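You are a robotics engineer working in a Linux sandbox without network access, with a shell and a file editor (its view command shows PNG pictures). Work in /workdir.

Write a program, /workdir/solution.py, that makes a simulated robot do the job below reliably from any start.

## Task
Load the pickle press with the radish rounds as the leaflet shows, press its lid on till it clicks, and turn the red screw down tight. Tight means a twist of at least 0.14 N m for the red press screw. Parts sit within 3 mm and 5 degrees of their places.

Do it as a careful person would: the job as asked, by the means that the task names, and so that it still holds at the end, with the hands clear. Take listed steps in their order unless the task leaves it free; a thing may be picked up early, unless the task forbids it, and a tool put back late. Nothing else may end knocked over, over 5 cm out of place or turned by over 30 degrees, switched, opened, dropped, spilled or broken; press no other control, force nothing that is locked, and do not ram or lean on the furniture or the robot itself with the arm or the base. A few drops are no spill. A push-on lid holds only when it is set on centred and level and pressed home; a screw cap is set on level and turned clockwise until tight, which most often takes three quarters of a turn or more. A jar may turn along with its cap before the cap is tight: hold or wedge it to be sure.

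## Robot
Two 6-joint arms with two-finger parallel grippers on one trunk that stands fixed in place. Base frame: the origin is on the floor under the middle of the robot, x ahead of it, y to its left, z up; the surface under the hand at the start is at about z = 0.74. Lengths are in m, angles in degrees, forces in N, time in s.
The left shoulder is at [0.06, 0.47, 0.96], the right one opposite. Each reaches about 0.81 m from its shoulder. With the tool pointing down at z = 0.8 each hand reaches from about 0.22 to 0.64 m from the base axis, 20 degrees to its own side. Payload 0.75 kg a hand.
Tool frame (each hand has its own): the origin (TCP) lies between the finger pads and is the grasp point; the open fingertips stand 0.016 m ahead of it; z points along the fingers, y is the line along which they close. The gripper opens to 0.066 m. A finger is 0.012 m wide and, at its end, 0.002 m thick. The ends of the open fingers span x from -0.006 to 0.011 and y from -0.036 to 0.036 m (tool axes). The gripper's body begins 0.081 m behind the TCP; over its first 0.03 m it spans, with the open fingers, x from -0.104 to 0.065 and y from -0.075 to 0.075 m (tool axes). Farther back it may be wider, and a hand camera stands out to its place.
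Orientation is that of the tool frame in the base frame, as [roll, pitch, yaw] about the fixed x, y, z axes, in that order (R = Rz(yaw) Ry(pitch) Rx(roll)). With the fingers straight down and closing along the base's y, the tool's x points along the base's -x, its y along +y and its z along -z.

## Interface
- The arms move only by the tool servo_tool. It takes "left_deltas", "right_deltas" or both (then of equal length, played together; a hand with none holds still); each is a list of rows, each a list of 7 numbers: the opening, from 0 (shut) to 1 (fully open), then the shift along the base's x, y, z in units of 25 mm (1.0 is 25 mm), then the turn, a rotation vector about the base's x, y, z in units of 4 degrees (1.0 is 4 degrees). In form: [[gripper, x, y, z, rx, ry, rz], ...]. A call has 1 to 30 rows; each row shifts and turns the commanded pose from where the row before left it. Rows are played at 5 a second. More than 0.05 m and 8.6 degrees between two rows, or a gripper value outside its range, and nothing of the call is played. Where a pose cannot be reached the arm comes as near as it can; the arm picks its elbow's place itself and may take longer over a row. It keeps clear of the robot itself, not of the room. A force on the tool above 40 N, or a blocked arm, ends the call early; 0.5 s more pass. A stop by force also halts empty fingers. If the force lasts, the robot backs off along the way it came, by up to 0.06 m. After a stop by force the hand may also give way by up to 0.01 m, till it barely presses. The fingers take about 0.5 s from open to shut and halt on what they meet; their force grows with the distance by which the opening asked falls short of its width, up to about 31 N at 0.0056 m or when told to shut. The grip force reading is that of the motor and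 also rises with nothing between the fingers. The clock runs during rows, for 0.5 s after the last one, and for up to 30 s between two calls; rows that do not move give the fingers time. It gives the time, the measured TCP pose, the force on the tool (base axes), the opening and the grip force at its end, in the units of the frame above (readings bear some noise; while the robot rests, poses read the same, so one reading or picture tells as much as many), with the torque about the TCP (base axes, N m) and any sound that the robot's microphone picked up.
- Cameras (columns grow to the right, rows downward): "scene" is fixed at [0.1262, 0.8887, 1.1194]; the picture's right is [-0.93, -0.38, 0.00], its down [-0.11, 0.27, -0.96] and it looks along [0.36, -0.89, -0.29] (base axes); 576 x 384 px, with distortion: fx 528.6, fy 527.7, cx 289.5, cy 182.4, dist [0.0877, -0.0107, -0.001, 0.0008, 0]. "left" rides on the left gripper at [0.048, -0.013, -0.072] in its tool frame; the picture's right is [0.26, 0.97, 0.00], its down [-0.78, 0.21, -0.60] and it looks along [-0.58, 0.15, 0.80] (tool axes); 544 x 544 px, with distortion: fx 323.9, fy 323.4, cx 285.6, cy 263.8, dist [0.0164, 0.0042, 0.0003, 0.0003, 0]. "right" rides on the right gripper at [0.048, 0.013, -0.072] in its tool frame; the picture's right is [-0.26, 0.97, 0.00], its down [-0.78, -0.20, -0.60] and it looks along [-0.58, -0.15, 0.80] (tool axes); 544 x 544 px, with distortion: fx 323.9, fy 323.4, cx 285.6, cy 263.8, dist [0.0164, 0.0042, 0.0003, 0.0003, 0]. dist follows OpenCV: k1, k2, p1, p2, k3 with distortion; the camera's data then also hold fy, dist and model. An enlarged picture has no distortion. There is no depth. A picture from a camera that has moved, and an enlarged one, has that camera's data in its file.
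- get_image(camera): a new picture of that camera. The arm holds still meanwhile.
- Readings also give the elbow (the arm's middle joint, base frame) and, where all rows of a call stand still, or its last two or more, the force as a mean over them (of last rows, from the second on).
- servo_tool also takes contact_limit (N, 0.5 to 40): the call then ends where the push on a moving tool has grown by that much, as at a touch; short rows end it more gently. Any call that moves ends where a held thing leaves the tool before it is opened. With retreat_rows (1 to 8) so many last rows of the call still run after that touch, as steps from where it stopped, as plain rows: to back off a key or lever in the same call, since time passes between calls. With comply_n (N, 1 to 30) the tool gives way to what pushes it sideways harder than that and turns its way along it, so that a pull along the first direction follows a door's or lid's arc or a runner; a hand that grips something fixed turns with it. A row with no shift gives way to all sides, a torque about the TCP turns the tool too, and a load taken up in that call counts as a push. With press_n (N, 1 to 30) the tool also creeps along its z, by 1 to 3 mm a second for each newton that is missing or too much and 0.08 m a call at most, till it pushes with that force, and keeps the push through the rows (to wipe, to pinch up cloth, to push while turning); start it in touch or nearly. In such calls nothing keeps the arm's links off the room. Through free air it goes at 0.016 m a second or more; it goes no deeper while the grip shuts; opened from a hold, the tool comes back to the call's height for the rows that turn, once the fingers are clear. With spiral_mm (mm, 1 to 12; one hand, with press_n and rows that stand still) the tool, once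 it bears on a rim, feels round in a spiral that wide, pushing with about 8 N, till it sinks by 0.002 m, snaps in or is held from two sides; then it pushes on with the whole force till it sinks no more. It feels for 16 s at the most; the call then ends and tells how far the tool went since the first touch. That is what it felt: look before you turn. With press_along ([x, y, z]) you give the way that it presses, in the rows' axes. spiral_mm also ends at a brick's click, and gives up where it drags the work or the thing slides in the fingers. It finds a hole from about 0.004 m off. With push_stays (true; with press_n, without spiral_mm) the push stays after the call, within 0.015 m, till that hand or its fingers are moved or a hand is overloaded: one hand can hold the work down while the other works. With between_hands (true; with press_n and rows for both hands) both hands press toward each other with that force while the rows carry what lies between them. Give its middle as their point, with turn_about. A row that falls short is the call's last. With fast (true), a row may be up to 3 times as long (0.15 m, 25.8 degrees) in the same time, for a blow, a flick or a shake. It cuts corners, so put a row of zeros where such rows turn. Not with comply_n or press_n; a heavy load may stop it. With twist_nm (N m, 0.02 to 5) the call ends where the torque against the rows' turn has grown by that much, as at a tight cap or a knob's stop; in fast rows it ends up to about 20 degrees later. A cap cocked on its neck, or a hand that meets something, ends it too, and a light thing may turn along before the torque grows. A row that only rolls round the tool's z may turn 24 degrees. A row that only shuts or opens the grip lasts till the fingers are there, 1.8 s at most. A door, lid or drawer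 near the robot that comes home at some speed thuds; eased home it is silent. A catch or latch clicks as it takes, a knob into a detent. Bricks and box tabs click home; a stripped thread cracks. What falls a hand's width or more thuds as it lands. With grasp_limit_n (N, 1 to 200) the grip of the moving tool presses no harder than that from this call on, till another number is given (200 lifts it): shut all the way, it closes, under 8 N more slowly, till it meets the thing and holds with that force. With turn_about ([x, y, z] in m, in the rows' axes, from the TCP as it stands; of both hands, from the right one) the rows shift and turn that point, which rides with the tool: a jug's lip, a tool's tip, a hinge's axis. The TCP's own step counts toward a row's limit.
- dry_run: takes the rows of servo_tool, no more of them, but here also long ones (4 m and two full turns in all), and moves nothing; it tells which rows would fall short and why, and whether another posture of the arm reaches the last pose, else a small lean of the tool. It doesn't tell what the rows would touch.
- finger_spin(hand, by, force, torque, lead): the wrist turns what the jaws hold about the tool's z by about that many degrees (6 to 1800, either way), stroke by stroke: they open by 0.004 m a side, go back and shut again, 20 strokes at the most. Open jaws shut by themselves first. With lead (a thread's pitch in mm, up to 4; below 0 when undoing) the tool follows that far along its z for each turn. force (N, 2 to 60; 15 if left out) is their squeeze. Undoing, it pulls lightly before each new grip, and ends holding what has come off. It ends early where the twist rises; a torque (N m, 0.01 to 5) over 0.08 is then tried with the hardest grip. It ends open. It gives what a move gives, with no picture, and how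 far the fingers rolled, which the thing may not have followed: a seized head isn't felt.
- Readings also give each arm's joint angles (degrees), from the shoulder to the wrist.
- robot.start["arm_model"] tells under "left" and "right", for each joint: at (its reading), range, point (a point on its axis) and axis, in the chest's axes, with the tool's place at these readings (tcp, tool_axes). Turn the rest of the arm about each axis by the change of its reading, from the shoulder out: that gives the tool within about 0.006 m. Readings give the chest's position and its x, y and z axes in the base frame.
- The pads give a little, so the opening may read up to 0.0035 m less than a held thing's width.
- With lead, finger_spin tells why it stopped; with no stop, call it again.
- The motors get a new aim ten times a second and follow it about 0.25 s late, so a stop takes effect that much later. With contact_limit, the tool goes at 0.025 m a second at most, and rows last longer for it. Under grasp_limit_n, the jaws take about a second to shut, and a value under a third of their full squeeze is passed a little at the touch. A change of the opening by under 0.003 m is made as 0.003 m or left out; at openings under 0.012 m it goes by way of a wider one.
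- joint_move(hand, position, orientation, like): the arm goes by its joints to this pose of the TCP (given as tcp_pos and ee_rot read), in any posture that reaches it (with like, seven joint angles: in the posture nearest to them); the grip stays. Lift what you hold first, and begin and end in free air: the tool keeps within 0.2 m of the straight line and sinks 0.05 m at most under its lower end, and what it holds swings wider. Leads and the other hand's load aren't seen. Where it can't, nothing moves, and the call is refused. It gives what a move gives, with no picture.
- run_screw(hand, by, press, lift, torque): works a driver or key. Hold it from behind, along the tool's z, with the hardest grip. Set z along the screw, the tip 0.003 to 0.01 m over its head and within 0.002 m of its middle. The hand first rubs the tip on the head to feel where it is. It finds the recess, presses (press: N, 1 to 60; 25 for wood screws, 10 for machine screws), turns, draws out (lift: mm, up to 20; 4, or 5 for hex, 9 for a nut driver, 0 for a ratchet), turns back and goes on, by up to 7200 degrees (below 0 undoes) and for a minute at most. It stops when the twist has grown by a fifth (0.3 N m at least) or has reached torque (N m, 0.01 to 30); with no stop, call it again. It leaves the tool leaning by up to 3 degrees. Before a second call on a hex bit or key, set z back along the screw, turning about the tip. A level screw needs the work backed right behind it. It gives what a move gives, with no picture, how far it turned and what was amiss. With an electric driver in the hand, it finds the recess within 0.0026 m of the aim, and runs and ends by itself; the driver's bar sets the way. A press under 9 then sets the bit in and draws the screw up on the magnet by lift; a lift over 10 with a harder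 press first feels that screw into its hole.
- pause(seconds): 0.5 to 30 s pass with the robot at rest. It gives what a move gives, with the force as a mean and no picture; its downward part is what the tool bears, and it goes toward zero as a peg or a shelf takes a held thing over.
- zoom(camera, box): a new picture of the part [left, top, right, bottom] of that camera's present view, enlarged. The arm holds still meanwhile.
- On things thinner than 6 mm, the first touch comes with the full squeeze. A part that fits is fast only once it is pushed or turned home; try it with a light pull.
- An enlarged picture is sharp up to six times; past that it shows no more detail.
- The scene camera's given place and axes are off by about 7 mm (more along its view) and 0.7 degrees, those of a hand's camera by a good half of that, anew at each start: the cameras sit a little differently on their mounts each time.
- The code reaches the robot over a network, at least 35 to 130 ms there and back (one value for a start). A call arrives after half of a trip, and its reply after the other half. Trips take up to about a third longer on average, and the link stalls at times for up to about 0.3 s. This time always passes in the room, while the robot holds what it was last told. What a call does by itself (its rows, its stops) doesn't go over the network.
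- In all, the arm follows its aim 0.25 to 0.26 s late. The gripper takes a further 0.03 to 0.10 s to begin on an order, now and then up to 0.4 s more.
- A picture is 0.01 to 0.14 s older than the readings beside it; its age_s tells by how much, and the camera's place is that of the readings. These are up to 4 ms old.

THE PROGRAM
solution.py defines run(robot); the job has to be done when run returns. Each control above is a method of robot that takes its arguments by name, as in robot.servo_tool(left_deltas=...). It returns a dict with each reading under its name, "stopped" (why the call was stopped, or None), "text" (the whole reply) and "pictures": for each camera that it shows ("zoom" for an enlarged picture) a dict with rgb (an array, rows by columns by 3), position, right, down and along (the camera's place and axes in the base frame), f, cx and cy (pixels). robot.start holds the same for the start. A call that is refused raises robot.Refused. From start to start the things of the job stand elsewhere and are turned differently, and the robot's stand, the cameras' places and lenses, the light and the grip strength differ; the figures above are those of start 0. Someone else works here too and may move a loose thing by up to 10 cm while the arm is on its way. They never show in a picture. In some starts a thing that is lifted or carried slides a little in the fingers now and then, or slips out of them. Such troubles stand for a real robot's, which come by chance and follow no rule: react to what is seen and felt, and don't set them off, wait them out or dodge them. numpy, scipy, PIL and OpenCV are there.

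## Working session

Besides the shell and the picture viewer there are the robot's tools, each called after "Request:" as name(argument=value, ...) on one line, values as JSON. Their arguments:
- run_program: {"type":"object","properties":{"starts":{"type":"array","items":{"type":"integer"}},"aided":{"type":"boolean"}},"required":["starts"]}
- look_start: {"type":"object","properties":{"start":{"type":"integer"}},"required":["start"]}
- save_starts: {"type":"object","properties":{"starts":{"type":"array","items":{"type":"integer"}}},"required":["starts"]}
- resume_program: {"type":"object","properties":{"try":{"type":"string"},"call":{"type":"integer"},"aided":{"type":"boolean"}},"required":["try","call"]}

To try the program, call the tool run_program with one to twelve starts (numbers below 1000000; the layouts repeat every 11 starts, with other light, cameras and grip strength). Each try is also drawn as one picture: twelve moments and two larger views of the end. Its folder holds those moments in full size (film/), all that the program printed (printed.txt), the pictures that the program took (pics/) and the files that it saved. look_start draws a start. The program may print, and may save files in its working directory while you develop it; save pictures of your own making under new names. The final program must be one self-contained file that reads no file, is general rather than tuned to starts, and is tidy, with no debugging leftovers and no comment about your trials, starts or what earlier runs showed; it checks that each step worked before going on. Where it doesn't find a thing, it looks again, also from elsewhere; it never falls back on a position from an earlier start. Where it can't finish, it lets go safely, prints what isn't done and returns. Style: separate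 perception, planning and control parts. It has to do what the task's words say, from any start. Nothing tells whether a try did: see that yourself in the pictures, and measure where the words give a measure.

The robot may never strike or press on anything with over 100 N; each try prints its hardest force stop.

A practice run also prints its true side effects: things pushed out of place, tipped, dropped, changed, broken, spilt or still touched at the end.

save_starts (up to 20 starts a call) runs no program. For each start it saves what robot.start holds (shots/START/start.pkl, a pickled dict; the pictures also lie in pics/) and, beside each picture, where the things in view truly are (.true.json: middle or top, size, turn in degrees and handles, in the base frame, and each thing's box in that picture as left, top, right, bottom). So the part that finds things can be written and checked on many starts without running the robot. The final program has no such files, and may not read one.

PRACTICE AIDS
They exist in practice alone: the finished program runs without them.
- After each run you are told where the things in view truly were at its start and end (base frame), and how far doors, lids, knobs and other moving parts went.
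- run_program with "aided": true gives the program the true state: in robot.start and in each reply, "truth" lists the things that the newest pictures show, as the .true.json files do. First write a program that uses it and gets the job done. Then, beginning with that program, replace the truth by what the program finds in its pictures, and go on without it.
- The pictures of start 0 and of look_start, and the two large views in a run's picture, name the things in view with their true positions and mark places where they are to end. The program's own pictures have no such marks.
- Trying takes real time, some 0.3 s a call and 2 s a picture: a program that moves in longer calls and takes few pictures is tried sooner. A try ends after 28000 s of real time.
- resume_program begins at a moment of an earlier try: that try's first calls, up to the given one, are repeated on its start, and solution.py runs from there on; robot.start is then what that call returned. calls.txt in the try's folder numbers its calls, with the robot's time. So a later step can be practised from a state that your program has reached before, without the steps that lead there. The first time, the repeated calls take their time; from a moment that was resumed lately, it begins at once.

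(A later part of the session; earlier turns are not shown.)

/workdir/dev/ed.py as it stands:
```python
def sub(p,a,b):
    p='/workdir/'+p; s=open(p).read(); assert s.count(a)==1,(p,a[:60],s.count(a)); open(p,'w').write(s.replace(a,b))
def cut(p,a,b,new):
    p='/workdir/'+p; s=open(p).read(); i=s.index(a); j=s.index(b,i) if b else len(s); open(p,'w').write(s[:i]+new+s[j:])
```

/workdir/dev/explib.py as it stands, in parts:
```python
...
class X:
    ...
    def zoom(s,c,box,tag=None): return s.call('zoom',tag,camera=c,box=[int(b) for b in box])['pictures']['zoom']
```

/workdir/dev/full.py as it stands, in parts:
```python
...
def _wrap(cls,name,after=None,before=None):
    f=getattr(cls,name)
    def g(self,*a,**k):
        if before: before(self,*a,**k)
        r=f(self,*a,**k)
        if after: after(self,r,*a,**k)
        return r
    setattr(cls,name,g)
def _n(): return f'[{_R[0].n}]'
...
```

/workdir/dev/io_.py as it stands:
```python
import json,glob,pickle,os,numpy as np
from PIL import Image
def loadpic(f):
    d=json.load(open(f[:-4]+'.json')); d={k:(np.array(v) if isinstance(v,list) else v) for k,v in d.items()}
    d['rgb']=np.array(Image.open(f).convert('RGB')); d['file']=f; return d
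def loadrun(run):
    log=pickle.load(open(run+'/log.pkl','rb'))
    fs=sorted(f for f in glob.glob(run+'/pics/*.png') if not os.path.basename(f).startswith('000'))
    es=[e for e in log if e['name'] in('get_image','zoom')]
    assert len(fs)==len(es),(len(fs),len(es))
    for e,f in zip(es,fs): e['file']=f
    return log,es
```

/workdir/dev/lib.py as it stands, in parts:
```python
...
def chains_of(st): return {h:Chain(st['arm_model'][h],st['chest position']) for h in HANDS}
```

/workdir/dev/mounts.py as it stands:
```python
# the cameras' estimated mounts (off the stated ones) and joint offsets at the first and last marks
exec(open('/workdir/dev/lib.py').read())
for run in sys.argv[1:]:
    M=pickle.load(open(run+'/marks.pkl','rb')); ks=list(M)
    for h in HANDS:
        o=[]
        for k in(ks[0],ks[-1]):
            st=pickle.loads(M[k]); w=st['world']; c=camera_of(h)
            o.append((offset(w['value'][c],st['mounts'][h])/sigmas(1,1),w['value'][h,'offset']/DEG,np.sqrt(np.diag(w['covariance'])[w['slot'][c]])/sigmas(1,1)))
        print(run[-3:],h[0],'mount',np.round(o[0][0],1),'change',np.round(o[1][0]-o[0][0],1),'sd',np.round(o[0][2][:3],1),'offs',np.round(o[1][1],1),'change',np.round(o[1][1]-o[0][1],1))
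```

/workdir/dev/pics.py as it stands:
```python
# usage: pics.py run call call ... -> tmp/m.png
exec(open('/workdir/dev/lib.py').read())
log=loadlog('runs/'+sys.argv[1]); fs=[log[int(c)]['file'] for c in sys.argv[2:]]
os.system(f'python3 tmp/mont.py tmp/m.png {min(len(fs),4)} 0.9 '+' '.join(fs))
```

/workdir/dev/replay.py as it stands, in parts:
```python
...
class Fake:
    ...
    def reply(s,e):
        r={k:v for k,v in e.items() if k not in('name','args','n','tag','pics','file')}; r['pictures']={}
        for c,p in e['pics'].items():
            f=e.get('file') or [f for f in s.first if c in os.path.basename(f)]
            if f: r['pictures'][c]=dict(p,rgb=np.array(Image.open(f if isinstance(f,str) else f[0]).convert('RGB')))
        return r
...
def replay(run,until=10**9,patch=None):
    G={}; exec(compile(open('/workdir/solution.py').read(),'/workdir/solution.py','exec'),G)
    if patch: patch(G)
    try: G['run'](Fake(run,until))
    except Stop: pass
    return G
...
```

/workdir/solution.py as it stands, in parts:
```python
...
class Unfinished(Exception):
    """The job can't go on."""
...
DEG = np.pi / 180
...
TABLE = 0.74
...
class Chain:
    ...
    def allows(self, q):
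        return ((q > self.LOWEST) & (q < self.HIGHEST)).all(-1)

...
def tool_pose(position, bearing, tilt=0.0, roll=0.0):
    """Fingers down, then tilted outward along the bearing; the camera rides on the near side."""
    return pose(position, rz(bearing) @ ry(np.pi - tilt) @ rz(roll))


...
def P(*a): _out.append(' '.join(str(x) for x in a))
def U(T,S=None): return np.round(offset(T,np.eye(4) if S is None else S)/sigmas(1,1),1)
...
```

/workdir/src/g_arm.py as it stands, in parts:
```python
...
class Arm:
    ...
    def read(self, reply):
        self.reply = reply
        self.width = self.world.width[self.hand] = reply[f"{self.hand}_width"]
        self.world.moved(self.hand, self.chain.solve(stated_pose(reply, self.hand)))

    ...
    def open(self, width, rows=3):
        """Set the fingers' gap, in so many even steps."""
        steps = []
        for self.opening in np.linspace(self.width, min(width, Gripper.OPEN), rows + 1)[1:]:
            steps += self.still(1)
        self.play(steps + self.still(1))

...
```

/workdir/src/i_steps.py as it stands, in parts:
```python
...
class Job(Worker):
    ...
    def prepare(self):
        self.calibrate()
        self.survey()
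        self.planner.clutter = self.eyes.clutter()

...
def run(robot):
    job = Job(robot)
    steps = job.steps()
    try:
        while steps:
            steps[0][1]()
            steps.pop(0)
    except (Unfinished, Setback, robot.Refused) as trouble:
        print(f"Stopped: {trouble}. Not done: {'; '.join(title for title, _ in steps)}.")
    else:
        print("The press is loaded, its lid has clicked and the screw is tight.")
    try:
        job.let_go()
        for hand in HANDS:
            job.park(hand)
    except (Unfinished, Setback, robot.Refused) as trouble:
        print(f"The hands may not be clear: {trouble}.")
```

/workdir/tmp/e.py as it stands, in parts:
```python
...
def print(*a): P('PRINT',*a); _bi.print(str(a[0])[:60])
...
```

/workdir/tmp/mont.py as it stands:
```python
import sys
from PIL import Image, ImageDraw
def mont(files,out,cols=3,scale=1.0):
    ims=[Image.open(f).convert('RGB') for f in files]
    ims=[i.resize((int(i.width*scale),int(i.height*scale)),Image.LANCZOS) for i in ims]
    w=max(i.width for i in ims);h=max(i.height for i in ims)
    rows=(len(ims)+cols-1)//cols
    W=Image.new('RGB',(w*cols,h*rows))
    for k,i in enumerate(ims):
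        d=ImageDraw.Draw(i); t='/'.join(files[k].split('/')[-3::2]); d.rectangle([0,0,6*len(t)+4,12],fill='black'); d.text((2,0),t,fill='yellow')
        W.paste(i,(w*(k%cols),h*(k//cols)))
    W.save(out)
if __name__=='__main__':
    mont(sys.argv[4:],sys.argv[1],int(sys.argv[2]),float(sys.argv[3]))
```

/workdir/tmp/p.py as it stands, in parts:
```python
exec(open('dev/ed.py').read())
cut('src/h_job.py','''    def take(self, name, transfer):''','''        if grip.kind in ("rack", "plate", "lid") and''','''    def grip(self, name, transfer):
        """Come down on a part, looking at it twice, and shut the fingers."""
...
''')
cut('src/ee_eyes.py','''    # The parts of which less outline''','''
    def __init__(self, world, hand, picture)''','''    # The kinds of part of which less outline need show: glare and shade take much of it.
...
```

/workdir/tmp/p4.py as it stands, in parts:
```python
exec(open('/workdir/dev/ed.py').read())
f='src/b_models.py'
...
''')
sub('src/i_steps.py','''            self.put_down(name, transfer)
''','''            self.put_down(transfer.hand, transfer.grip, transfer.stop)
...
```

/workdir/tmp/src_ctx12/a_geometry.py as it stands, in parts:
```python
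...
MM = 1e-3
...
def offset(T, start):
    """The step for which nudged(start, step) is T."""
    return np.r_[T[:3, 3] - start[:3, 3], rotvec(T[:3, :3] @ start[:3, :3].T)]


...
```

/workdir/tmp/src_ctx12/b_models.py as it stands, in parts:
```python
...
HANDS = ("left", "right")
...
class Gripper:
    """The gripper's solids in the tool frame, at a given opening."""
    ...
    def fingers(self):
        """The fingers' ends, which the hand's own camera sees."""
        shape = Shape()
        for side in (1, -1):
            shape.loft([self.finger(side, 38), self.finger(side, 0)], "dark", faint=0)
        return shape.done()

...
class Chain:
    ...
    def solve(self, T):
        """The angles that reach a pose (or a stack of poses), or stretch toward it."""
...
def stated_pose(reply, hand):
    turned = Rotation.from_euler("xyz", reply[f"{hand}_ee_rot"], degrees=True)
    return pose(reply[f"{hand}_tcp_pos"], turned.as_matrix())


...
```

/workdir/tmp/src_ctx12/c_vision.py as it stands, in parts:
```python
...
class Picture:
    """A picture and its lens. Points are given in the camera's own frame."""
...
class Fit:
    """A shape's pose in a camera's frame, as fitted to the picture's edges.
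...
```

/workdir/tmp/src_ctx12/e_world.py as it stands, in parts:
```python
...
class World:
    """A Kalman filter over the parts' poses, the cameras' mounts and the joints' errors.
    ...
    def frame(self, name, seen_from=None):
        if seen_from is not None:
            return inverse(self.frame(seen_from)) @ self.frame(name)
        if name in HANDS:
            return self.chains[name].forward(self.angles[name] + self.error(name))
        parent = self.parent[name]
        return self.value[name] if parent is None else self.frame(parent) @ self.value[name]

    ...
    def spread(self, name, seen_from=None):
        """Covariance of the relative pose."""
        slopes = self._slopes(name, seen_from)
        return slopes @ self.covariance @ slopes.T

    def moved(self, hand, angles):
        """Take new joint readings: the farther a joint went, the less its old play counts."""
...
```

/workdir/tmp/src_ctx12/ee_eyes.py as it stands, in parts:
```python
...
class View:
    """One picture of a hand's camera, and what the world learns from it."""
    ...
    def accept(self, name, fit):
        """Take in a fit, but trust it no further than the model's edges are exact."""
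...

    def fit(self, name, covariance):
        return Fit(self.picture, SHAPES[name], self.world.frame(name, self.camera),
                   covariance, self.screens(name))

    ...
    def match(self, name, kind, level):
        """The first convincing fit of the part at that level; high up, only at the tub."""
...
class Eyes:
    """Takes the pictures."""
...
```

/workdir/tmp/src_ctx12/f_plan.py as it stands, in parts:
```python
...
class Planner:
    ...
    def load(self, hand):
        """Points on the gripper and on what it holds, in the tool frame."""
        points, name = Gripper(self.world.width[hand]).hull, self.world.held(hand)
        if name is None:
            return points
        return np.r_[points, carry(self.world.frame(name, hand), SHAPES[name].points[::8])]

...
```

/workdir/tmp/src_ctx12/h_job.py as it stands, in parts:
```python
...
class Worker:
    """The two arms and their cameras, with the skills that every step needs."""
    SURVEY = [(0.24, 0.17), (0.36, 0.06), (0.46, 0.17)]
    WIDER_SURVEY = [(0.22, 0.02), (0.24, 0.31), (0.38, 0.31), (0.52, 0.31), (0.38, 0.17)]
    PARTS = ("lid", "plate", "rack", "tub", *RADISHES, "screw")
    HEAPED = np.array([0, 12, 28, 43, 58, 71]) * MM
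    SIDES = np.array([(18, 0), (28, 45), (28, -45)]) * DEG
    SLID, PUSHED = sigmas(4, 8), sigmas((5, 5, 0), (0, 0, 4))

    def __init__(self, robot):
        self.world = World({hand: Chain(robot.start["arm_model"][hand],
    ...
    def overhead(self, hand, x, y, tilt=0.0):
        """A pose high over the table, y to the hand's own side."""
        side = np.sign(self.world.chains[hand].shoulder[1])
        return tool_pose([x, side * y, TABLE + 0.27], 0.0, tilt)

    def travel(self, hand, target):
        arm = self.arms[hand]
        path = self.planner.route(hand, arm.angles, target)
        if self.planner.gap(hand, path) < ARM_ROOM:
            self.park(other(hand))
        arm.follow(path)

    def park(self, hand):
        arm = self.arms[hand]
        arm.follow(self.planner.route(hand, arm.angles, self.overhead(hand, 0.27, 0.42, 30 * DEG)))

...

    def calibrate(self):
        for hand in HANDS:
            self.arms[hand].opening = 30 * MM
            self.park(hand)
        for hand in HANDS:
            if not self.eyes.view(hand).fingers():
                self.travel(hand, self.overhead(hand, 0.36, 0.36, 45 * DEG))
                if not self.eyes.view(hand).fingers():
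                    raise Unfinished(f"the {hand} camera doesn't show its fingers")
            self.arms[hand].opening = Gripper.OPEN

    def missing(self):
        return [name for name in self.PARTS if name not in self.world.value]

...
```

```bash
cd /workdir; export OMP_NUM_THREADS=1; python3 dev/mounts.py $(ls -d runs/03[68]* runs/040* runs/045* runs/052* runs/055* runs/057*) 2>&1 | sed -E 's/ +/ /g; s/\[ /[/g' | python3 -c "
import sys,re,numpy as np
R=[]
for l in sys.stdin:
    m=re.findall(r'\[([^\]]*)\]',l)
    if len(m)<2: continue
    c=np.array(m[1].split(),float); R.append(c)
    if np.linalg.norm(c[:3])>2: print(l[:5],m[0],'|',m[1])
R=np.array(R); print(len(R),R.mean(0).round(2),R.std(0).round(2))"; cat src/c_vision.py | sed -n 60,234p; grep -n "def fingers" -B22 -A16 src/b_models.py
```

```text
233 r -4.3 0.4 0.7 0. 0.2 -0.6 | 1.6 0.9 -3.7 -0.1 0. -0.1
100 [ 0.46  0.01 -0.24 -0.02 -0.12 -0.  ] [0.35 0.27 0.54 0.13 0.15 0.04]
    """Which of the points lie behind a triangle, seen from the origin."""
    if not len(triangles) or not len(points):
        return np.zeros(len(points), bool)
    a, b, c = triangles.transpose(1, 0, 2)
    planes = np.stack([np.cross(b, c), np.cross(c, a), np.cross(a, b)])
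    volume = np.einsum("ij,ij->i", a, planes[0])
    solid = np.abs(volume) > 1e-14
    planes = (planes[:, solid] / volume[solid, None]).astype(np.float32)
    nearer = points * (1 - slack / np.linalg.norm(points, axis=1, keepdims=True))
    weights = planes @ nearer.T.astype(np.float32)
    return ((weights.min(0) >= 0) & (weights.sum(0) > 1)).any(0)


class Outline:
    """The edge points of a shape that a picture should show, if it lies at T."""

    def __init__(self, picture, shape, T, screens):
        self.picture, self.shape, self.T = picture, shape, T
        points = carry(T, shape.points)
        eye = unit(inverse(T)[:3, 3] - shape.points)
        facing = np.c_[(shape.first * eye).sum(1), (shape.second * eye).sum(1)]
        contour = facing.prod(1) < 0
        printed = (shape.kinds == Shape.PRINTED) & (facing[:, 0] > 0.2)
        crease = (facing.min(1) > 0.1) & ((shape.first * shape.second).sum(1) < 0.6)
        index = np.flatnonzero((contour | printed | crease) & picture.shows(points))
        cells = np.round(picture.project(points[index]) / 5).astype(int) @ [1, 1000]
        index = index[np.unique(cells * 2 + contour[index], return_index=True)[1]]

        own = carry(T, shape.triangles)
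        index = index[~behind(points[index], own)]
        outward = (shape.first + shape.second)[index]
        outward[printed[index]] = np.cross(shape.tangents[index], UP)[printed[index]]
        across = unit(np.cross(points[index], shape.tangents[index] @ T[:3, :3].T))
        across *= np.sign((across * (outward @ T[:3, :3].T)).sum(1))[:, None]
        pixel = points[index, 2:] / picture.focal[0]
        keep = ~(behind(points[index] + 3 * pixel * across, screens)
                 | behind(points[index] - 3 * pixel * across, screens))
        index, across, pixel = index[keep], across[keep], pixel[keep]

        self.index, self.points = index, points[index]
        on_itself = behind(3 * (self.points + 1.5 * pixel * across), own)
        self.signed = ((contour[index] & ~on_itself) | printed[index]) & (
            shape.colours[index] != "any")
        self.pixels = picture.project(self.points)
        along = unit(picture.project(self.points + MM * shape.tangents[index] @ T[:3, :3].T)
                     - self.pixels)
        self.normals = along[:, ::-1] * [1, -1]
        self.normals *= np.sign(((picture.project(self.points + pixel * across) - self.pixels)
                                 * self.normals).sum(1))[:, None]
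        self.slopes = np.einsum("ni,nij->nj", self.normals, self._slopes(self.points))

        dots = carry(T, shape.dots)
        index = np.flatnonzero(picture.shows(dots, 10))
        for corner in oblong(2.2 * MM, 2.2 * MM):
            index = index[~behind(carry(T, shape.dots[index] + [*corner, 0]),
                                  np.concatenate([own, screens]))]
        self.dot_index, self.dots = index, dots[index]

    def _slopes(self, points):
        """Pixel motion of the points for a step of the shape's pose."""
        arms = points - self.T[:3, 3]
        motions = [np.tile(axis, (len(points), 1)) for axis in np.eye(3)]
        motions += [np.cross(axis, arms) for axis in np.eye(3)]
        here = self.picture.project(points)
        return np.stack([(self.picture.project(points + 1e-5 * m) - here) / 1e-5
                         for m in motions], -1)

    def edges(self, reach):
        """Strength and exact offset of the picture's edges along each normal."""
        steps = np.arange(-reach - 2, reach + 3)
        line = self.pixels[:, None] + steps[:, None] * self.normals[:, None]
        along = self.normals[:, None, ::-1] * [1, -1]
        profile = sum(self.picture.colour_at(line + k * along) for k in (-1.5, 0, 1.5)) / 3
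        change = (profile[:, :-2] - profile[:, 2:]) / 2
        mix = np.array([CONTRAST[c] for c in self.shape.colours[self.index]])
        rise = np.where(self.signed[:, None], np.einsum("nsc,nc->ns", change, mix),
                        np.linalg.norm(change, axis=2))
        left, middle, right = rise[:, :-2], rise[:, 1:-1], rise[:, 2:]
        peak = (middle >= left) & (middle > right) & (middle > 2.0)
        exact = steps[2:-2] + 0.5 * (right - left) / np.maximum(2 * middle - left - right, 1e-6)
        half = np.where(self.signed, 8.0, 5.0)[:, None]
        return peak * middle ** 2 / (middle ** 2 + half ** 2), np.where(peak, exact, 1e3)

    def dot_offsets(self):
        """Offsets to the dark dots nearest their places, with slopes, as rows."""
        if not len(self.dots):
            return np.zeros(0), np.zeros((0, 6)), self.dot_index
        grid = np.stack(np.meshgrid(*[np.linspace(-7, 7, 43) * MM] * 2), -1).reshape(-1, 2)
        spots = self.dots[:, None] + grid @ self.T[:3, :2].T
        pixels = self.picture.project(spots)
        shade = self.picture.colour_at(pixels).sum(-1).reshape(-1, 43, 43)
        dip = (ndimage.gaussian_filter(shade, (0, 6, 6), mode="nearest")
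               - ndimage.gaussian_filter(shade, (0, 3, 3), mode="nearest")).reshape(len(shade), -1)
        best = np.where(np.abs(grid).max(1) < 4.5 * MM, dip, -1).argmax(1)
        spread = np.linalg.norm(grid - grid[best, None], axis=2)
        shade = shade.reshape(dip.shape)
        rim = np.where((spread > 2.2 * MM) & (spread < 2.8 * MM), shade, np.inf).min(1)
        depth = np.clip(rim[:, None] - shade, 0, None) * (spread < 2.2 * MM)
        good = (depth.max(1) > 12) & (np.abs(grid[best]).max(1) < 4.2 * MM)
        found = (pixels * depth[..., None]).sum(1)[good] / depth.sum(1)[good, None]
        return ((found - self.picture.project(self.dots[good])).ravel(),
                self._slopes(self.dots[good]).reshape(-1, 6), self.dot_index[good])


def search(outline, covariance, rng):
    """The step, among those that the covariance allows, that meets most edges."""
    spread = np.sqrt(np.einsum("ni,ij,nj->n", outline.slopes, covariance, outline.slopes))
    reach = int(np.clip(3 * np.percentile(spread, 90), 5, 90))
    strength = outline.edges(reach)[0] * np.where(outline.signed, 1, 0.3)[:, None]
    root = np.linalg.cholesky(covariance)
    slopes = outline.slopes @ root
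    draws = 1.3 * rng.standard_normal((2500, 6))
    draws[0] = 0
    width = max(reach / 14, 1.2)
    for _ in range(5):
        span = np.arange(-int(3 * width), int(3 * width) + 1)
        gain = np.exp(ndimage.grey_dilation(np.log(strength + 1e-4), mode="nearest",
                                            structure=-(span[None] / width) ** 2 / 2))
        gain[:, [0, -1]] = 0
        where = np.clip(np.rint(draws @ slopes.T).astype(int) + reach, 0, 2 * reach)
        score = gain[np.arange(len(gain)), where].mean(1) - 0.004 * (draws ** 2).sum(1)
        elite = draws[np.argsort(-score)[:25]]
        scatter = np.linalg.inv(4 * np.eye(6) + slopes.T @ slopes / len(slopes) / width ** 2)
        draws = np.concatenate([elite, np.repeat(elite, 25, 0) + rng.standard_normal((625, 6))
                                @ np.linalg.cholesky(scatter).T * 0.6])
        width = max(0.65 * width, 1.0)
    return root @ elite[0]


class Fit:
    """A shape's pose in a camera's frame, as fitted to the picture's edges.

    information and pull are the normal equations of the picture alone at T;
    share is the part of the expected outline that was really found.
    """

    def __init__(self, picture, shape, guess, covariance, screens):
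        self.T, self.share, self.count, self.score = guess, 0.0, 0, -np.inf
        outline = Outline(picture, shape, guess, screens)
        self.expected = int(outline.signed.sum()) + 2 * len(outline.dots)
        if self.expected < 8 or len(outline.index) < 4:
            return
        covariance = covariance + np.diag([1e-8] * 3 + [1e-6] * 3)
        self.T = nudged(guess, search(outline, covariance, np.random.default_rng(0)))
        prior = np.linalg.inv(covariance)
        for widths in ((3.0, 2.2, 1.6), (1.6, 1.2, 1.0), (1.0, 0.9, 0.8)):
            outline = Outline(picture, shape, self.T, screens)
            if len(outline.index) < 4:
                return
            strength, offsets = outline.edges(7)
            dots, dot_slopes, self.dot_index = outline.dot_offsets()
            slopes = np.concatenate([outline.slopes, dot_slopes])
            trust = np.r_[np.where(outline.signed, 1.0, 0.25), np.full(len(dots), 4.0)]
            rows, step = np.arange(len(offsets)), np.zeros(6)
            for width in widths:
                moved = slopes @ step
                match = strength * np.exp(-((offsets - moved[rows, None]) / width) ** 2 / 2)
                best = match.argmax(1)
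                measured = np.r_[offsets[rows, best], dots]
                match = np.r_[match[rows, best],
                              1 / (1 + ((dots - moved[len(rows):]) / (2 * width)) ** 4)]
                weighted = slopes.T * (trust * match / 0.6 ** 2)
                information, pull = weighted @ slopes, weighted @ measured
                step = np.linalg.solve(information + prior, pull - prior @ offset(self.T, guess))
            self.T = nudged(self.T, step)
        self.information, self.pull = information, pull - information @ step
        self.outline, self.match, self.measured = outline, match, measured
        sure = np.r_[outline.signed, np.ones(len(dots), bool)]
        self.expected = int(outline.signed.sum()) + 2 * len(outline.dots)
        self.count = int((match[sure] > 0.25).sum())
        self.share = self.count / max(self.expected, 1)
        if len(outline.dots) >= 5:
            self.share = (match[len(rows):] > 0.25).sum() / (2 * len(outline.dots))
        self.score = (match > 0.25).sum() - 0.6 * len(match)
        self.surprise = offset(self.T, guess) @ prior @ offset(self.T, guess)
64-class Gripper:
65-    """The gripper's solids in the tool frame, at a given opening."""
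66-    OPEN = 66 * MM
67-    TIP = np.array([2.5, 0, 16]) * MM
68-    # The corners of three boxes: the rail, the small camera, and the motor with the big camera.
69-    BODY = np.array([[[-28, -77, -110], [28, 77, -79]], [[0, -27, -100], [65, 27, -74]],
70-                     [[-115, -28, -230], [30, 28, -100]]]) * MM
71-
72-    def __init__(self, width):
73-        self.half = width / 2
74-        self.hull = np.concatenate(
75-            [list(itertools.product(*box.T)) for box in self.BODY]
76-            + [self.finger(side, h) * MM for side in (1, -1) for h in (0, 18, 36, 54, 74)])
77-
78-    def finger(self, side, height):
79-        """A finger's cross-section so many millimetres above its tip, anticlockwise."""
80-        inner = self.half / MM + 0.09 * height
81-        outer = self.half / MM + min(1.5 + 0.435 * height, 25)
82-        corners = np.array([[7.5 + 0.2 * height, outer], [-2.5 - 0.37 * height, outer],
83-                            [-2.5 - 0.34 * height, inner], [7.5 + 0.29 * height, inner]])
84-        return ring(corners if side > 0 else corners[::-1] * [1, -1], 16 - height)
85-
86:    def fingers(self):
87-        """The fingers' ends, which the hand's own camera sees."""
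88-        shape = Shape()
89-        for side in (1, -1):
90-            shape.loft([self.finger(side, 38), self.finger(side, 0)], "dark", faint=0)
91-        return shape.done()
92-
93-    def screens(self, whole):
94-        """Triangles that hide what lies behind the fingers, or the whole hand."""
95-        shape = Shape()
96-        for side in (1, -1):
97-            rings = [self.finger(side, h) for h in (88, 54, 0)]
98-            rings[0][[0, 3], 0] += 6
99-            shape.loft(rings, "dark", shows=False)
100-        for low, high in self.BODY / MM if whole else ():
101-            shape.prism(oblong(*(high - low)[:2] / 2) + (high + low)[:2] / 2, low[2], high[2],
102-                        "dark", shows=False)
```

```bash
cd /workdir; export OMP_NUM_THREADS=1; cat dev/lib.py; cat dev/replay.py | head -40; python3 dev/pics.py 057_start233 3 4
```

```text
import sys,pickle,json,time,glob,os
sys.path.insert(0,'/workdir/dev')
from PIL import Image
from io_ import loadpic
for f_ in sorted(glob.glob('/workdir/src/*.py')): exec(compile(open(f_).read(),f_,'exec'))
np.set_printoptions(precision=2,suppress=True,linewidth=200)
def toolT(st,h): return pose(st[h+'_tcp_pos'],Rotation.from_euler('xyz',st[h+'_ee_rot'],degrees=True).as_matrix())
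def loadlog(run):
    log=pickle.load(open(run+'/log.pkl','rb'))
    fs=sorted(f for f in glob.glob(run+'/pics/*.png') if not os.path.basename(f).startswith('000'))
    es=[e for e in log if e['name'] in('get_image','zoom')]
    for e,f in zip(es,fs): e['file']=f
    return log
def chains_of(st): return {h:Chain(st['arm_model'][h],st['chest position']) for h in HANDS}
# usage: replay.py run_folder [call numbers to draw...]  (replays the present solution.py on the logged replies)
import sys,pickle,glob,os,numpy as np,cv2
from PIL import Image
sys.path.insert(0,'/workdir/dev')
def draw(G,pic,fits,sc=1):
    im=cv2.resize(pic.rgb,None,fx=sc,fy=sc,interpolation=cv2.INTER_CUBIC)
    for F in fits:
        if not hasattr(F,'match'): continue
        o=F.outline
        for p,m,sg in zip(pic.project(G['carry'](F.T,o.shape.points[o.index])),F.match,o.signed):
            cv2.circle(im,tuple(np.round(((p+.5)*sc-.5)*8).astype(int)),7,((0,255,0) if sg else (0,0,255)) if m>0.25 else ((255,0,0) if sg else (255,128,255)),-1,cv2.LINE_AA,3)
        for p in pic.project(G['carry'](F.T,o.shape.dots[F.dot_index])): cv2.circle(im,tuple(np.round(((p+.5)*sc-.5)*8).astype(int)),10,(0,255,255),-1,cv2.LINE_AA,3)
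    return im
class Stop(BaseException): pass
class Fake:
    offline=True
    class Refused(Exception): pass
    def __init__(s,run,until=10**9):
        s.log=pickle.load(open(run+'/log.pkl','rb')); s.k=0; s.until=until
        fs=sorted(glob.glob(run+'/pics/*.png'),key=lambda f:int(os.path.basename(f).split('_')[0])); s.first=[f for f in fs if os.path.basename(f).startswith('000')]
        es=[e for e in s.log[1:] if e['name'] in('get_image','zoom')]
        for e,f in zip(es[::-1],fs[::-1]): e['file']=f
        s.start=s.reply(s.log[0])
    def reply(s,e):
        r={k:v for k,v in e.items() if k not in('name','args','n','tag','pics','file')}; r['pictures']={}
        for c,p in e['pics'].items():
            f=e.get('file') or [f for f in s.first if c in os.path.basename(f)]
            if f: r['pictures'][c]=dict(p,rgb=np.array(Image.open(f if isinstance(f,str) else f[0]).convert('RGB')))
        return r
    def __getattr__(s,name):
        def g(**k):
            s.k+=1
            if s.k>=len(s.log) or s.log[s.k]['name']!=name or s.log[s.k]['n']>s.until: print('replay ends at',s.k,name); raise Stop
            return s.reply(s.log[s.k])
        return g
def replay(run,until=10**9,patch=None):
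    G={}; exec(compile(open('/workdir/solution.py').read(),'/workdir/solution.py','exec'),G)
    if patch: patch(G)
    try: G['run'](Fake(run,until))
    except Stop: pass
```

View /workdir/tmp/m.png

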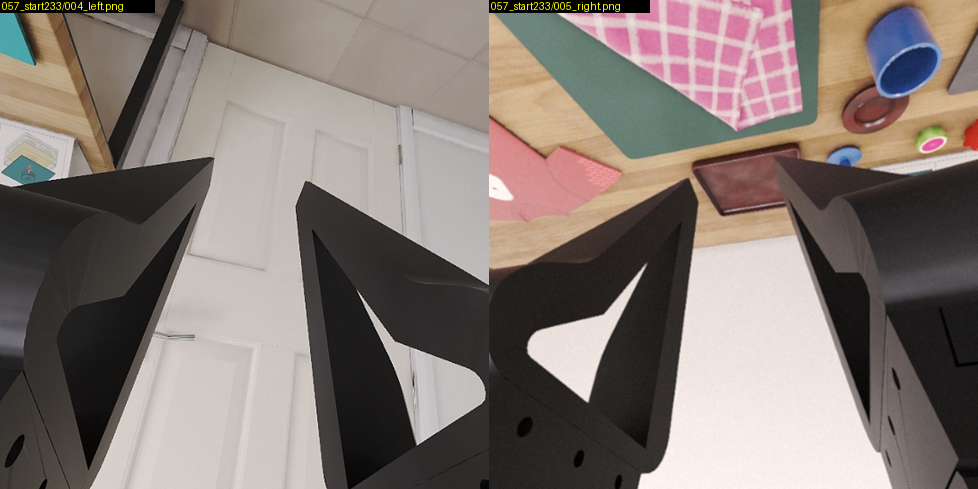

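```bash
cd /workdir; export OMP_NUM_THREADS=1; cat > dev/fing.py <<'EOF'
# the finger fits of the first pictures against the mount at the run's end
exec(open('/workdir/dev/lib.py').read())
import replay
rows=[]
for run in sys.argv[1:]:
    if not os.path.exists(run+'/marks.pkl'): continue
    M=pickle.load(open(run+'/marks.pkl','rb'))
    if not M: continue
    F=replay.Fake(run)
    if F.log[1]['n']!=1: continue
    w_end=pickle.loads(M[list(M)[-1]])['world']
    for e in [e for e in F.log[:7] if e['name']=='get_image'][:2]:
        h=e['args']['camera']; w=World(chains_of(F.start)); eyes=Eyes(F,w)
        last=[x for x in F.log[:e['n']] if h+'_width' in x][-1]
        for s in HANDS: w.width[s]=last[s+'_width']; w.moved(s,w.chains[s].solve(stated_pose(last,s)))
        v=View(w,h,Picture(F.reply(e)['pictures'][h]))
        f=Fit(v.picture,Gripper(w.width[h]).fingers(),w.frame(h,v.camera),w.spread(h,v.camera),np.zeros((0,3,3)))
        v.accept(h,f); d=offset(w.value[v.camera],w_end['value'][v.camera])[:3]/MM
        sg=f.outline.signed; m=f.match[:len(sg)]
        rows.append((run[-3:],h[0],f.share,m[sg].mean(),np.sqrt(np.average((f.measured[sg])**2,weights=m[sg])),f.count,*d))
for r in sorted(rows,key=lambda r:r[3])[:22]: print(r[0],r[1],'share %.2f mean %.2f rms %.2f n %d  d %.1f %.1f %.1f'%r[2:])
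A=np.array([r[2:] for r in rows]); print(len(A),np.percentile(A[:,0],[10,50,90]),np.percentile(A[:,1],[10,50,90]))
EOF
python3 dev/fing.py $(ls -d runs/03[068]* runs/040* runs/045* runs/052* runs/055* runs/057*)
```

```text
223 r share 0.87 mean 0.74 rms 0.19 n 66  d -0.4 -0.3 -0.1
138 r share 0.82 mean 0.75 rms 0.18 n 62  d -0.6 -0.0 1.0
140 r share 0.89 mean 0.75 rms 0.17 n 68  d -0.5 0.1 0.2
146 r share 0.86 mean 0.75 rms 0.19 n 65  d -0.0 -0.1 0.1
233 r share 0.91 mean 0.76 rms 0.31 n 69  d -1.5 -1.1 3.8
151 r share 0.91 mean 0.76 rms 0.25 n 69  d -0.9 -0.1 0.6
230 r share 0.92 mean 0.77 rms 0.21 n 69  d -0.3 -0.5 0.3
159 r share 0.86 mean 0.77 rms 0.22 n 65  d -0.3 -0.2 0.7
170 r share 0.89 mean 0.77 rms 0.24 n 68  d -0.5 -0.5 1.2
112 r share 0.92 mean 0.77 rms 0.32 n 70  d -0.8 -0.7 1.9
236 r share 0.86 mean 0.78 rms 0.20 n 65  d -0.9 -0.0 1.0
153 r share 0.92 mean 0.78 rms 0.21 n 70  d -0.3 -0.3 0.2
222 r share 0.87 mean 0.78 rms 0.19 n 66  d -0.6 -0.7 0.7
220 r share 0.91 mean 0.79 rms 0.22 n 69  d -0.4 -0.0 -0.2
239 r share 0.91 mean 0.80 rms 0.19 n 69  d -0.4 -0.1 0.2
242 r share 0.93 mean 0.80 rms 0.20 n 70  d -0.3 -0.3 -0.2
139 r share 0.95 mean 0.80 rms 0.25 n 71  d -0.1 -0.2 0.3
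231 r share 0.92 mean 0.80 rms 0.19 n 69  d -0.4 -0.2 -0.4
181 r share 0.89 mean 0.81 rms 0.19 n 66  d -0.6 0.3 0.1
154 r share 0.95 mean 0.81 rms 0.23 n 71  d -0.2 -0.3 -0.1
234 r share 0.89 mean 0.81 rms 0.18 n 67  d -0.3 -0.2 -0.1
192 r share 0.92 mean 0.82 rms 0.18 n 69  d -1.1 -0.3 0.8
118 [0.9  0.99 1.  ] [0.78 0.89 0.95]
```

```bash
cd /workdir; export OMP_NUM_THREADS=1; cat > tmp/x.py <<'EOF'
exec(open('/workdir/dev/ed.py').read())
sub('src/c_vision.py','''    share is the part of the expected outline that was really found.
''','''    share is the part of the expected outline that was really found, and
    clarity tells from 0 to 1 how well that outline stands out.
''')
sub('src/c_vision.py','''        self.T, self.share, self.count, self.score = guess, 0.0, 0, -np.inf
''','''        self.T, self.share, self.clarity, self.count, self.score = guess, 0.0, 0.0, 0, -np.inf
''')
sub('src/c_vision.py','''        self.share = self.count / max(self.expected, 1)
''','''        self.share, self.clarity = np.array([self.count, match[sure].sum()]) / max(self.expected, 1)
''')
cut('src/ee_eyes.py','    def fingers(self):','    def fit(self','''    def fingers(self):
        """The fit of the hand's own fingers."""
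        return Fit(self.picture, Gripper(self.world.width[self.hand]).fingers(),
                   self.world.frame(self.hand, self.camera),
                   self.world.spread(self.hand, self.camera), np.zeros((0, 3, 3)))

''')
cut('src/h_job.py','    def calibrate(self):','    def missing','''    def calibrate(self, hand):
        """Learn how the camera sits on the hand, from the fingers against a clear background."""
        self.arms[hand].opening, sights = 30 * MM, []
        for x, y, tilt in self.BACKDROPS:
            self.travel(hand, self.overhead(hand, x, y, tilt * DEG))
            view = self.eyes.view(hand)
            sights.append((view.fingers(), view))
            if sights[-1][0].clarity > 0.86:
                break
        fit, view = max(sights, key=lambda sight: sight[0].clarity)
        if fit.share < 0.6:
            raise Unfinished(f"the {hand} camera doesn't show its fingers")
        view.accept(hand, fit)
        self.arms[hand].opening = Gripper.OPEN
        self.park(hand)

''')
sub('src/h_job.py','''    SURVEY = [''','''    BACKDROPS = [(0.36, 0.40, 45), (0.42, 0.44, 60), (0.27, 0.42, 30), (0.36, 0.28, 50)]
    SURVEY = [''')
sub('src/i_steps.py','''        self.calibrate()
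''','''        for hand in HANDS:
            self.calibrate(hand)
''')
EOF
python3 tmp/x.py; cat >> dev/full.py <<'EOF'
_wrap(View,'fingers',after=lambda s,r:P(_n(),'FINGERS',s.hand,'%.2f %.2f'%(r.share,r.clarity),U(r.T,s.world.frame(s.hand,s.camera))))
EOF
python3 - <<'EOF'
exec(open('/workdir/dev/lib.py').read())
log=pickle.load(open('runs/057_start239/log.pkl','rb'))
ch=chains_of(log[0])
for h in HANDS:
    for x,y,t in Worker.BACKDROPS:
        T=tool_pose([x,y*(1 if h=='left' else -1),TABLE+.27],0.0,t*DEG); q=ch[h].solve(T); print(h,np.round(q/DEG),ch[h].allows(q))
a413=log[413]['args']; a414=log[414]['args']
open('solution.py','w').write(f'''
def run(robot):
    def say(t,r):
        print(t,r['left_tcp_pos'],r['left_width'],[(x['centre'],x['yaw']) for x in r['truth'] if x['name'] in('red press screw',)])
    robot.get_image(camera='left')
    say('open',robot.servo_tool(**{a413!r}))
    robot.get_image(camera='left')
    robot.zoom(camera='left',box=[100,60,460,420])
    say('shut',robot.servo_tool(left_deltas=[[0,0,0,0,0,0,0]]*3,grasp_limit_n=2))
    robot.get_image(camera='left')
    say('open',robot.servo_tool(**{a413!r}))
    robot.get_image(camera='left')
    say('up',robot.servo_tool(**{a414!r}))
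''')
print(a413)
EOF
```

```text
left [-24. -33. 141.  31.  33. -44.] True
left [ -9. -25. 144.  84.   8. -88.] False
left [-24. -47. 142.  14.  58. -29.] True
left [-52. -17. 132.  57.  46. -87.] True
right [ 24. -33. 141. -31.  33.  44.] True
right [  9. -25. 144. -84.   8.  88.] False
right [ 25. -47. 142. -14.  58.  29.] True
right [ 52. -17. 132. -57.  46.  87.] True
{'left_deltas': [[np.float64(0.7999999999999999), 0.0, 0.0, 0.0, 0.0, 0.0, 0.0], [np.float64(0.9), 0.0, 0.0, 0.0, 0.0, 0.0, 0.0], [np.float64(1.0), 0.0, 0.0, 0.0, 0.0, 0.0, 0.0], [np.float64(1.0), 0.0, 0.0, 0.0, 0.0, 0.0, 0.0]]}
```

Request:
resume_program(try="057_start239", call=412, aided=true)

```text
start 239: the program crashed; ended at 779 s after 1 calls; force stops 0; side effects: pickle screw is still touched; picture: runs/058_start239/film.png
truly, at the start (base frame, m): pickle press tub middle [0.461, 0.049, 0.773], turned -90.0 degrees; drain rack middle [0.295, 0.044, 0.753], turned -83.0 degrees; pressure plate middle [0.313, 0.212, 0.751], turned -91.0 degrees; radish round middle [0.288, -0.072, 0.759], turned 30.0 degrees; radish round middle [0.462, -0.094, 0.759], turned 118.0 degrees; radish round middle [0.631, 0.167, 0.751], turned 95.0 degrees; radish round middle [0.551, -0.09, 0.759], turned -164.0 degrees; pickle press lid middle [0.445, 0.214, 0.757], turned -92.0 degrees; red press screw middle [0.634, 0.083, 0.761], turned -145.0 degrees; steel tea infuser middle [0.283, -0.18, 0.762], turned -90.0 degrees; tea ball middle [0.353, -0.18, 0.751], turned -90.0 degrees; blue guest cup middle [0.423, -0.18, 0.773], turned -90.0 degrees; radish dish middle [0.423, -0.072, 0.744], turned -95.0 degrees; screw holder middle [0.565, 0.12, 0.755], turned -90.0 degrees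; wooden saucer middle [0.523, -0.18, 0.746], turned -90.0 degrees; pink napkin middle [0.367, -0.38, 0.746], its own corners [[0.253, -0.289, 0.744], [0.266, -0.533, 0.753], [0.369, -0.306, 0.745], [0.502, -0.274, 0.744]], 66% lying open
truly, at the end (base frame, m): pickle press tub middle [0.461, 0.048, 0.773], turned -90.0 degrees; drain rack middle [0.461, 0.047, 0.757], turned -90.0 degrees; pressure plate middle [0.46, 0.047, 0.783], turned 0.0 degrees; radish round middle [0.434, 0.019, 0.761], turned 152.0 degrees; radish round middle [0.434, 0.075, 0.761], turned 30.0 degrees; radish round middle [0.488, 0.02, 0.761], turned 93.0 degrees; pickle press lid middle [0.461, 0.048, 0.816], turned -90.0 degrees; red press screw middle [0.461, 0.048, 0.831], turned -109.0 degrees; radish dish middle [0.423, -0.072, 0.744], turned -95.0 degrees; blue guest cup middle [0.423, -0.18, 0.773], turned -90.0 degrees; wooden saucer middle [0.523, -0.18, 0.746], turned -90.0 degrees; tea ball middle [0.353, -0.18, 0.751], turned -90.0 degrees; pink napkin middle [0.367, -0.38, 0.746], its own corners [[0.253, -0.289, 0.744], [0.266, -0.533, 0.753], [0.369, -0.306, 0.745], [0.502, -0.274, 0.744]], 66% lying open; steel tea infuser middle [0.283, -0.18, 0.762], turned -90.0 degrees; blue cup lid middle [0.62, -0.21, 0.755], turned -90.0 degrees; pickle leaflet middle [0.808, 0.012, 0.873], turned -91.0 degrees
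Traceback (most recent call last):
  File "solution.py", line 6, in run
    say('open',robot.servo_tool(**{'left_deltas': [[np.float64(0.7999999999999999), 0.0, 0.0, 0.0, 0.0, 0.0, 0.0], [np.float64(0.9), 0.0, 0.0, 0.0, 0.0, 0.0, 0.0], [np.float64(1.0), 0.0, 0.0, 0.0, 0.0, 0.0, 0.0], [np.float64(1.0), 0.0, 0.0, 0.0, 0.0, 0.0, 0.0]]}))
                                                    ^^
NameError: name 'np' is not defined
```

```bash
cd /workdir; export OMP_NUM_THREADS=1; sed -i '1i import numpy as np' solution.py; sed -i 's/BACKDROPS = .*/BACKDROPS = [(0.39, 0.42, 45), (0.49, 0.44, 57), (0.27, 0.42, 30), (0.42, 0.30, 48)]/' src/h_job.py; python3 - <<'EOF'
exec(open('/workdir/dev/lib.py').read())
log=pickle.load(open('runs/057_start239/log.pkl','rb'))
ch=chains_of(log[0])
for h in HANDS[:1]:
    for x,y,t in Worker.BACKDROPS:
        T=tool_pose([x,y*(1 if h=='left' else -1),TABLE+.27],0.0,t*DEG); q=ch[h].solve(T); print(h,np.round(q/DEG),ch[h].allows(q))
EOF
```

```text
left [-15. -28. 138.  23.  28. -31.] True
left [ -6. -11. 130.  55.   7. -58.] False
left [-24. -47. 142.  14.  58. -29.] True
left [-39. -12. 126.  51.  37. -73.] True
```

Request:
resume_program(try="057_start239", call=412, aided=true)

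```text
start 239: the program ran to its end; ended at 788 s after 9 calls; force stops 0; side effects: none; picture: runs/059_start239/film.png
truly, at the start (base frame, m): pickle press tub middle [0.461, 0.049, 0.773], turned -90.0 degrees; drain rack middle [0.295, 0.044, 0.753], turned -83.0 degrees; pressure plate middle [0.313, 0.212, 0.751], turned -91.0 degrees; radish round middle [0.288, -0.072, 0.759], turned 30.0 degrees; radish round middle [0.462, -0.094, 0.759], turned 118.0 degrees; radish round middle [0.631, 0.167, 0.751], turned 95.0 degrees; radish round middle [0.551, -0.09, 0.759], turned -164.0 degrees; pickle press lid middle [0.445, 0.214, 0.757], turned -92.0 degrees; red press screw middle [0.634, 0.083, 0.761], turned -145.0 degrees; steel tea infuser middle [0.283, -0.18, 0.762], turned -90.0 degrees; tea ball middle [0.353, -0.18, 0.751], turned -90.0 degrees; blue guest cup middle [0.423, -0.18, 0.773], turned -90.0 degrees; radish dish middle [0.423, -0.072, 0.744], turned -95.0 degrees; screw holder middle [0.565, 0.12, 0.755], turned -90.0 degrees; wooden saucer middle [0.523, -0.18, 0.746], turned -90.0 degrees; pink napkin middle [0.367, -0.38, 0.746], its own corners [[0.253, -0.289, 0.744], [0.266, -0.533, 0.753], [0.369, -0.306, 0.745], [0.502, -0.274, 0.744]], 66% lying open
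truly, at the end (base frame, m): pickle press tub middle [0.464, 0.053, 0.773], turned -91.0 degrees; drain rack middle [0.465, 0.053, 0.756], turned -90.0 degrees; pressure plate middle [0.464, 0.053, 0.783], turned 0.0 degrees; radish round middle [0.438, 0.025, 0.761], turned 151.0 degrees; radish round middle [0.437, 0.081, 0.761], turned 29.0 degrees; radish round middle [0.491, 0.025, 0.761], turned 92.0 degrees; pickle press lid middle [0.464, 0.053, 0.816], turned -91.0 degrees; red press screw middle [0.464, 0.053, 0.831], turned -109.0 degrees; radish dish middle [0.423, -0.072, 0.744], turned -95.0 degrees; blue guest cup middle [0.423, -0.18, 0.773], turned -90.0 degrees; wooden saucer middle [0.523, -0.18, 0.746], turned -90.0 degrees; tea ball middle [0.353, -0.18, 0.751], turned -90.0 degrees; pink napkin middle [0.367, -0.38, 0.746], its own corners [[0.253, -0.289, 0.744], [0.266, -0.533, 0.753], [0.369, -0.306, 0.745], [0.502, -0.274, 0.744]], 66% lying open; steel tea infuser middle [0.283, -0.18, 0.762], turned -90.0 degrees; blue cup lid middle [0.62, -0.21, 0.755], turned -90.0 degrees; pickle leaflet middle [0.808, 0.012, 0.873], turned -91.0 degrees
open [0.4614, 0.0503, 0.8488] 0.0659 [([0.464, 0.057, 0.831], -109.0)]
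shut [0.4627, 0.0526, 0.8496] 0.046 [([0.463, 0.05, 0.831], -109.0)]
open [0.4627, 0.0521, 0.8487] 0.0659 [([0.464, 0.053, 0.831], -109.0)]
up [0.4627, 0.0497, 0.8642] 0.0659 [([0.464, 0.053, 0.831], -109.0)]
```

```bash
cd /workdir; ls runs/059_start239/pics | tail -6; f=($(ls runs/059_start239/pics/*.png | tail -5)); python3 tmp/mont.py tmp/m.png 3 0.9 ${f[@]}
```

```text
467_zoom.json
467_zoom.png
469_left.json
469_left.png
471_left.json
471_left.png
```

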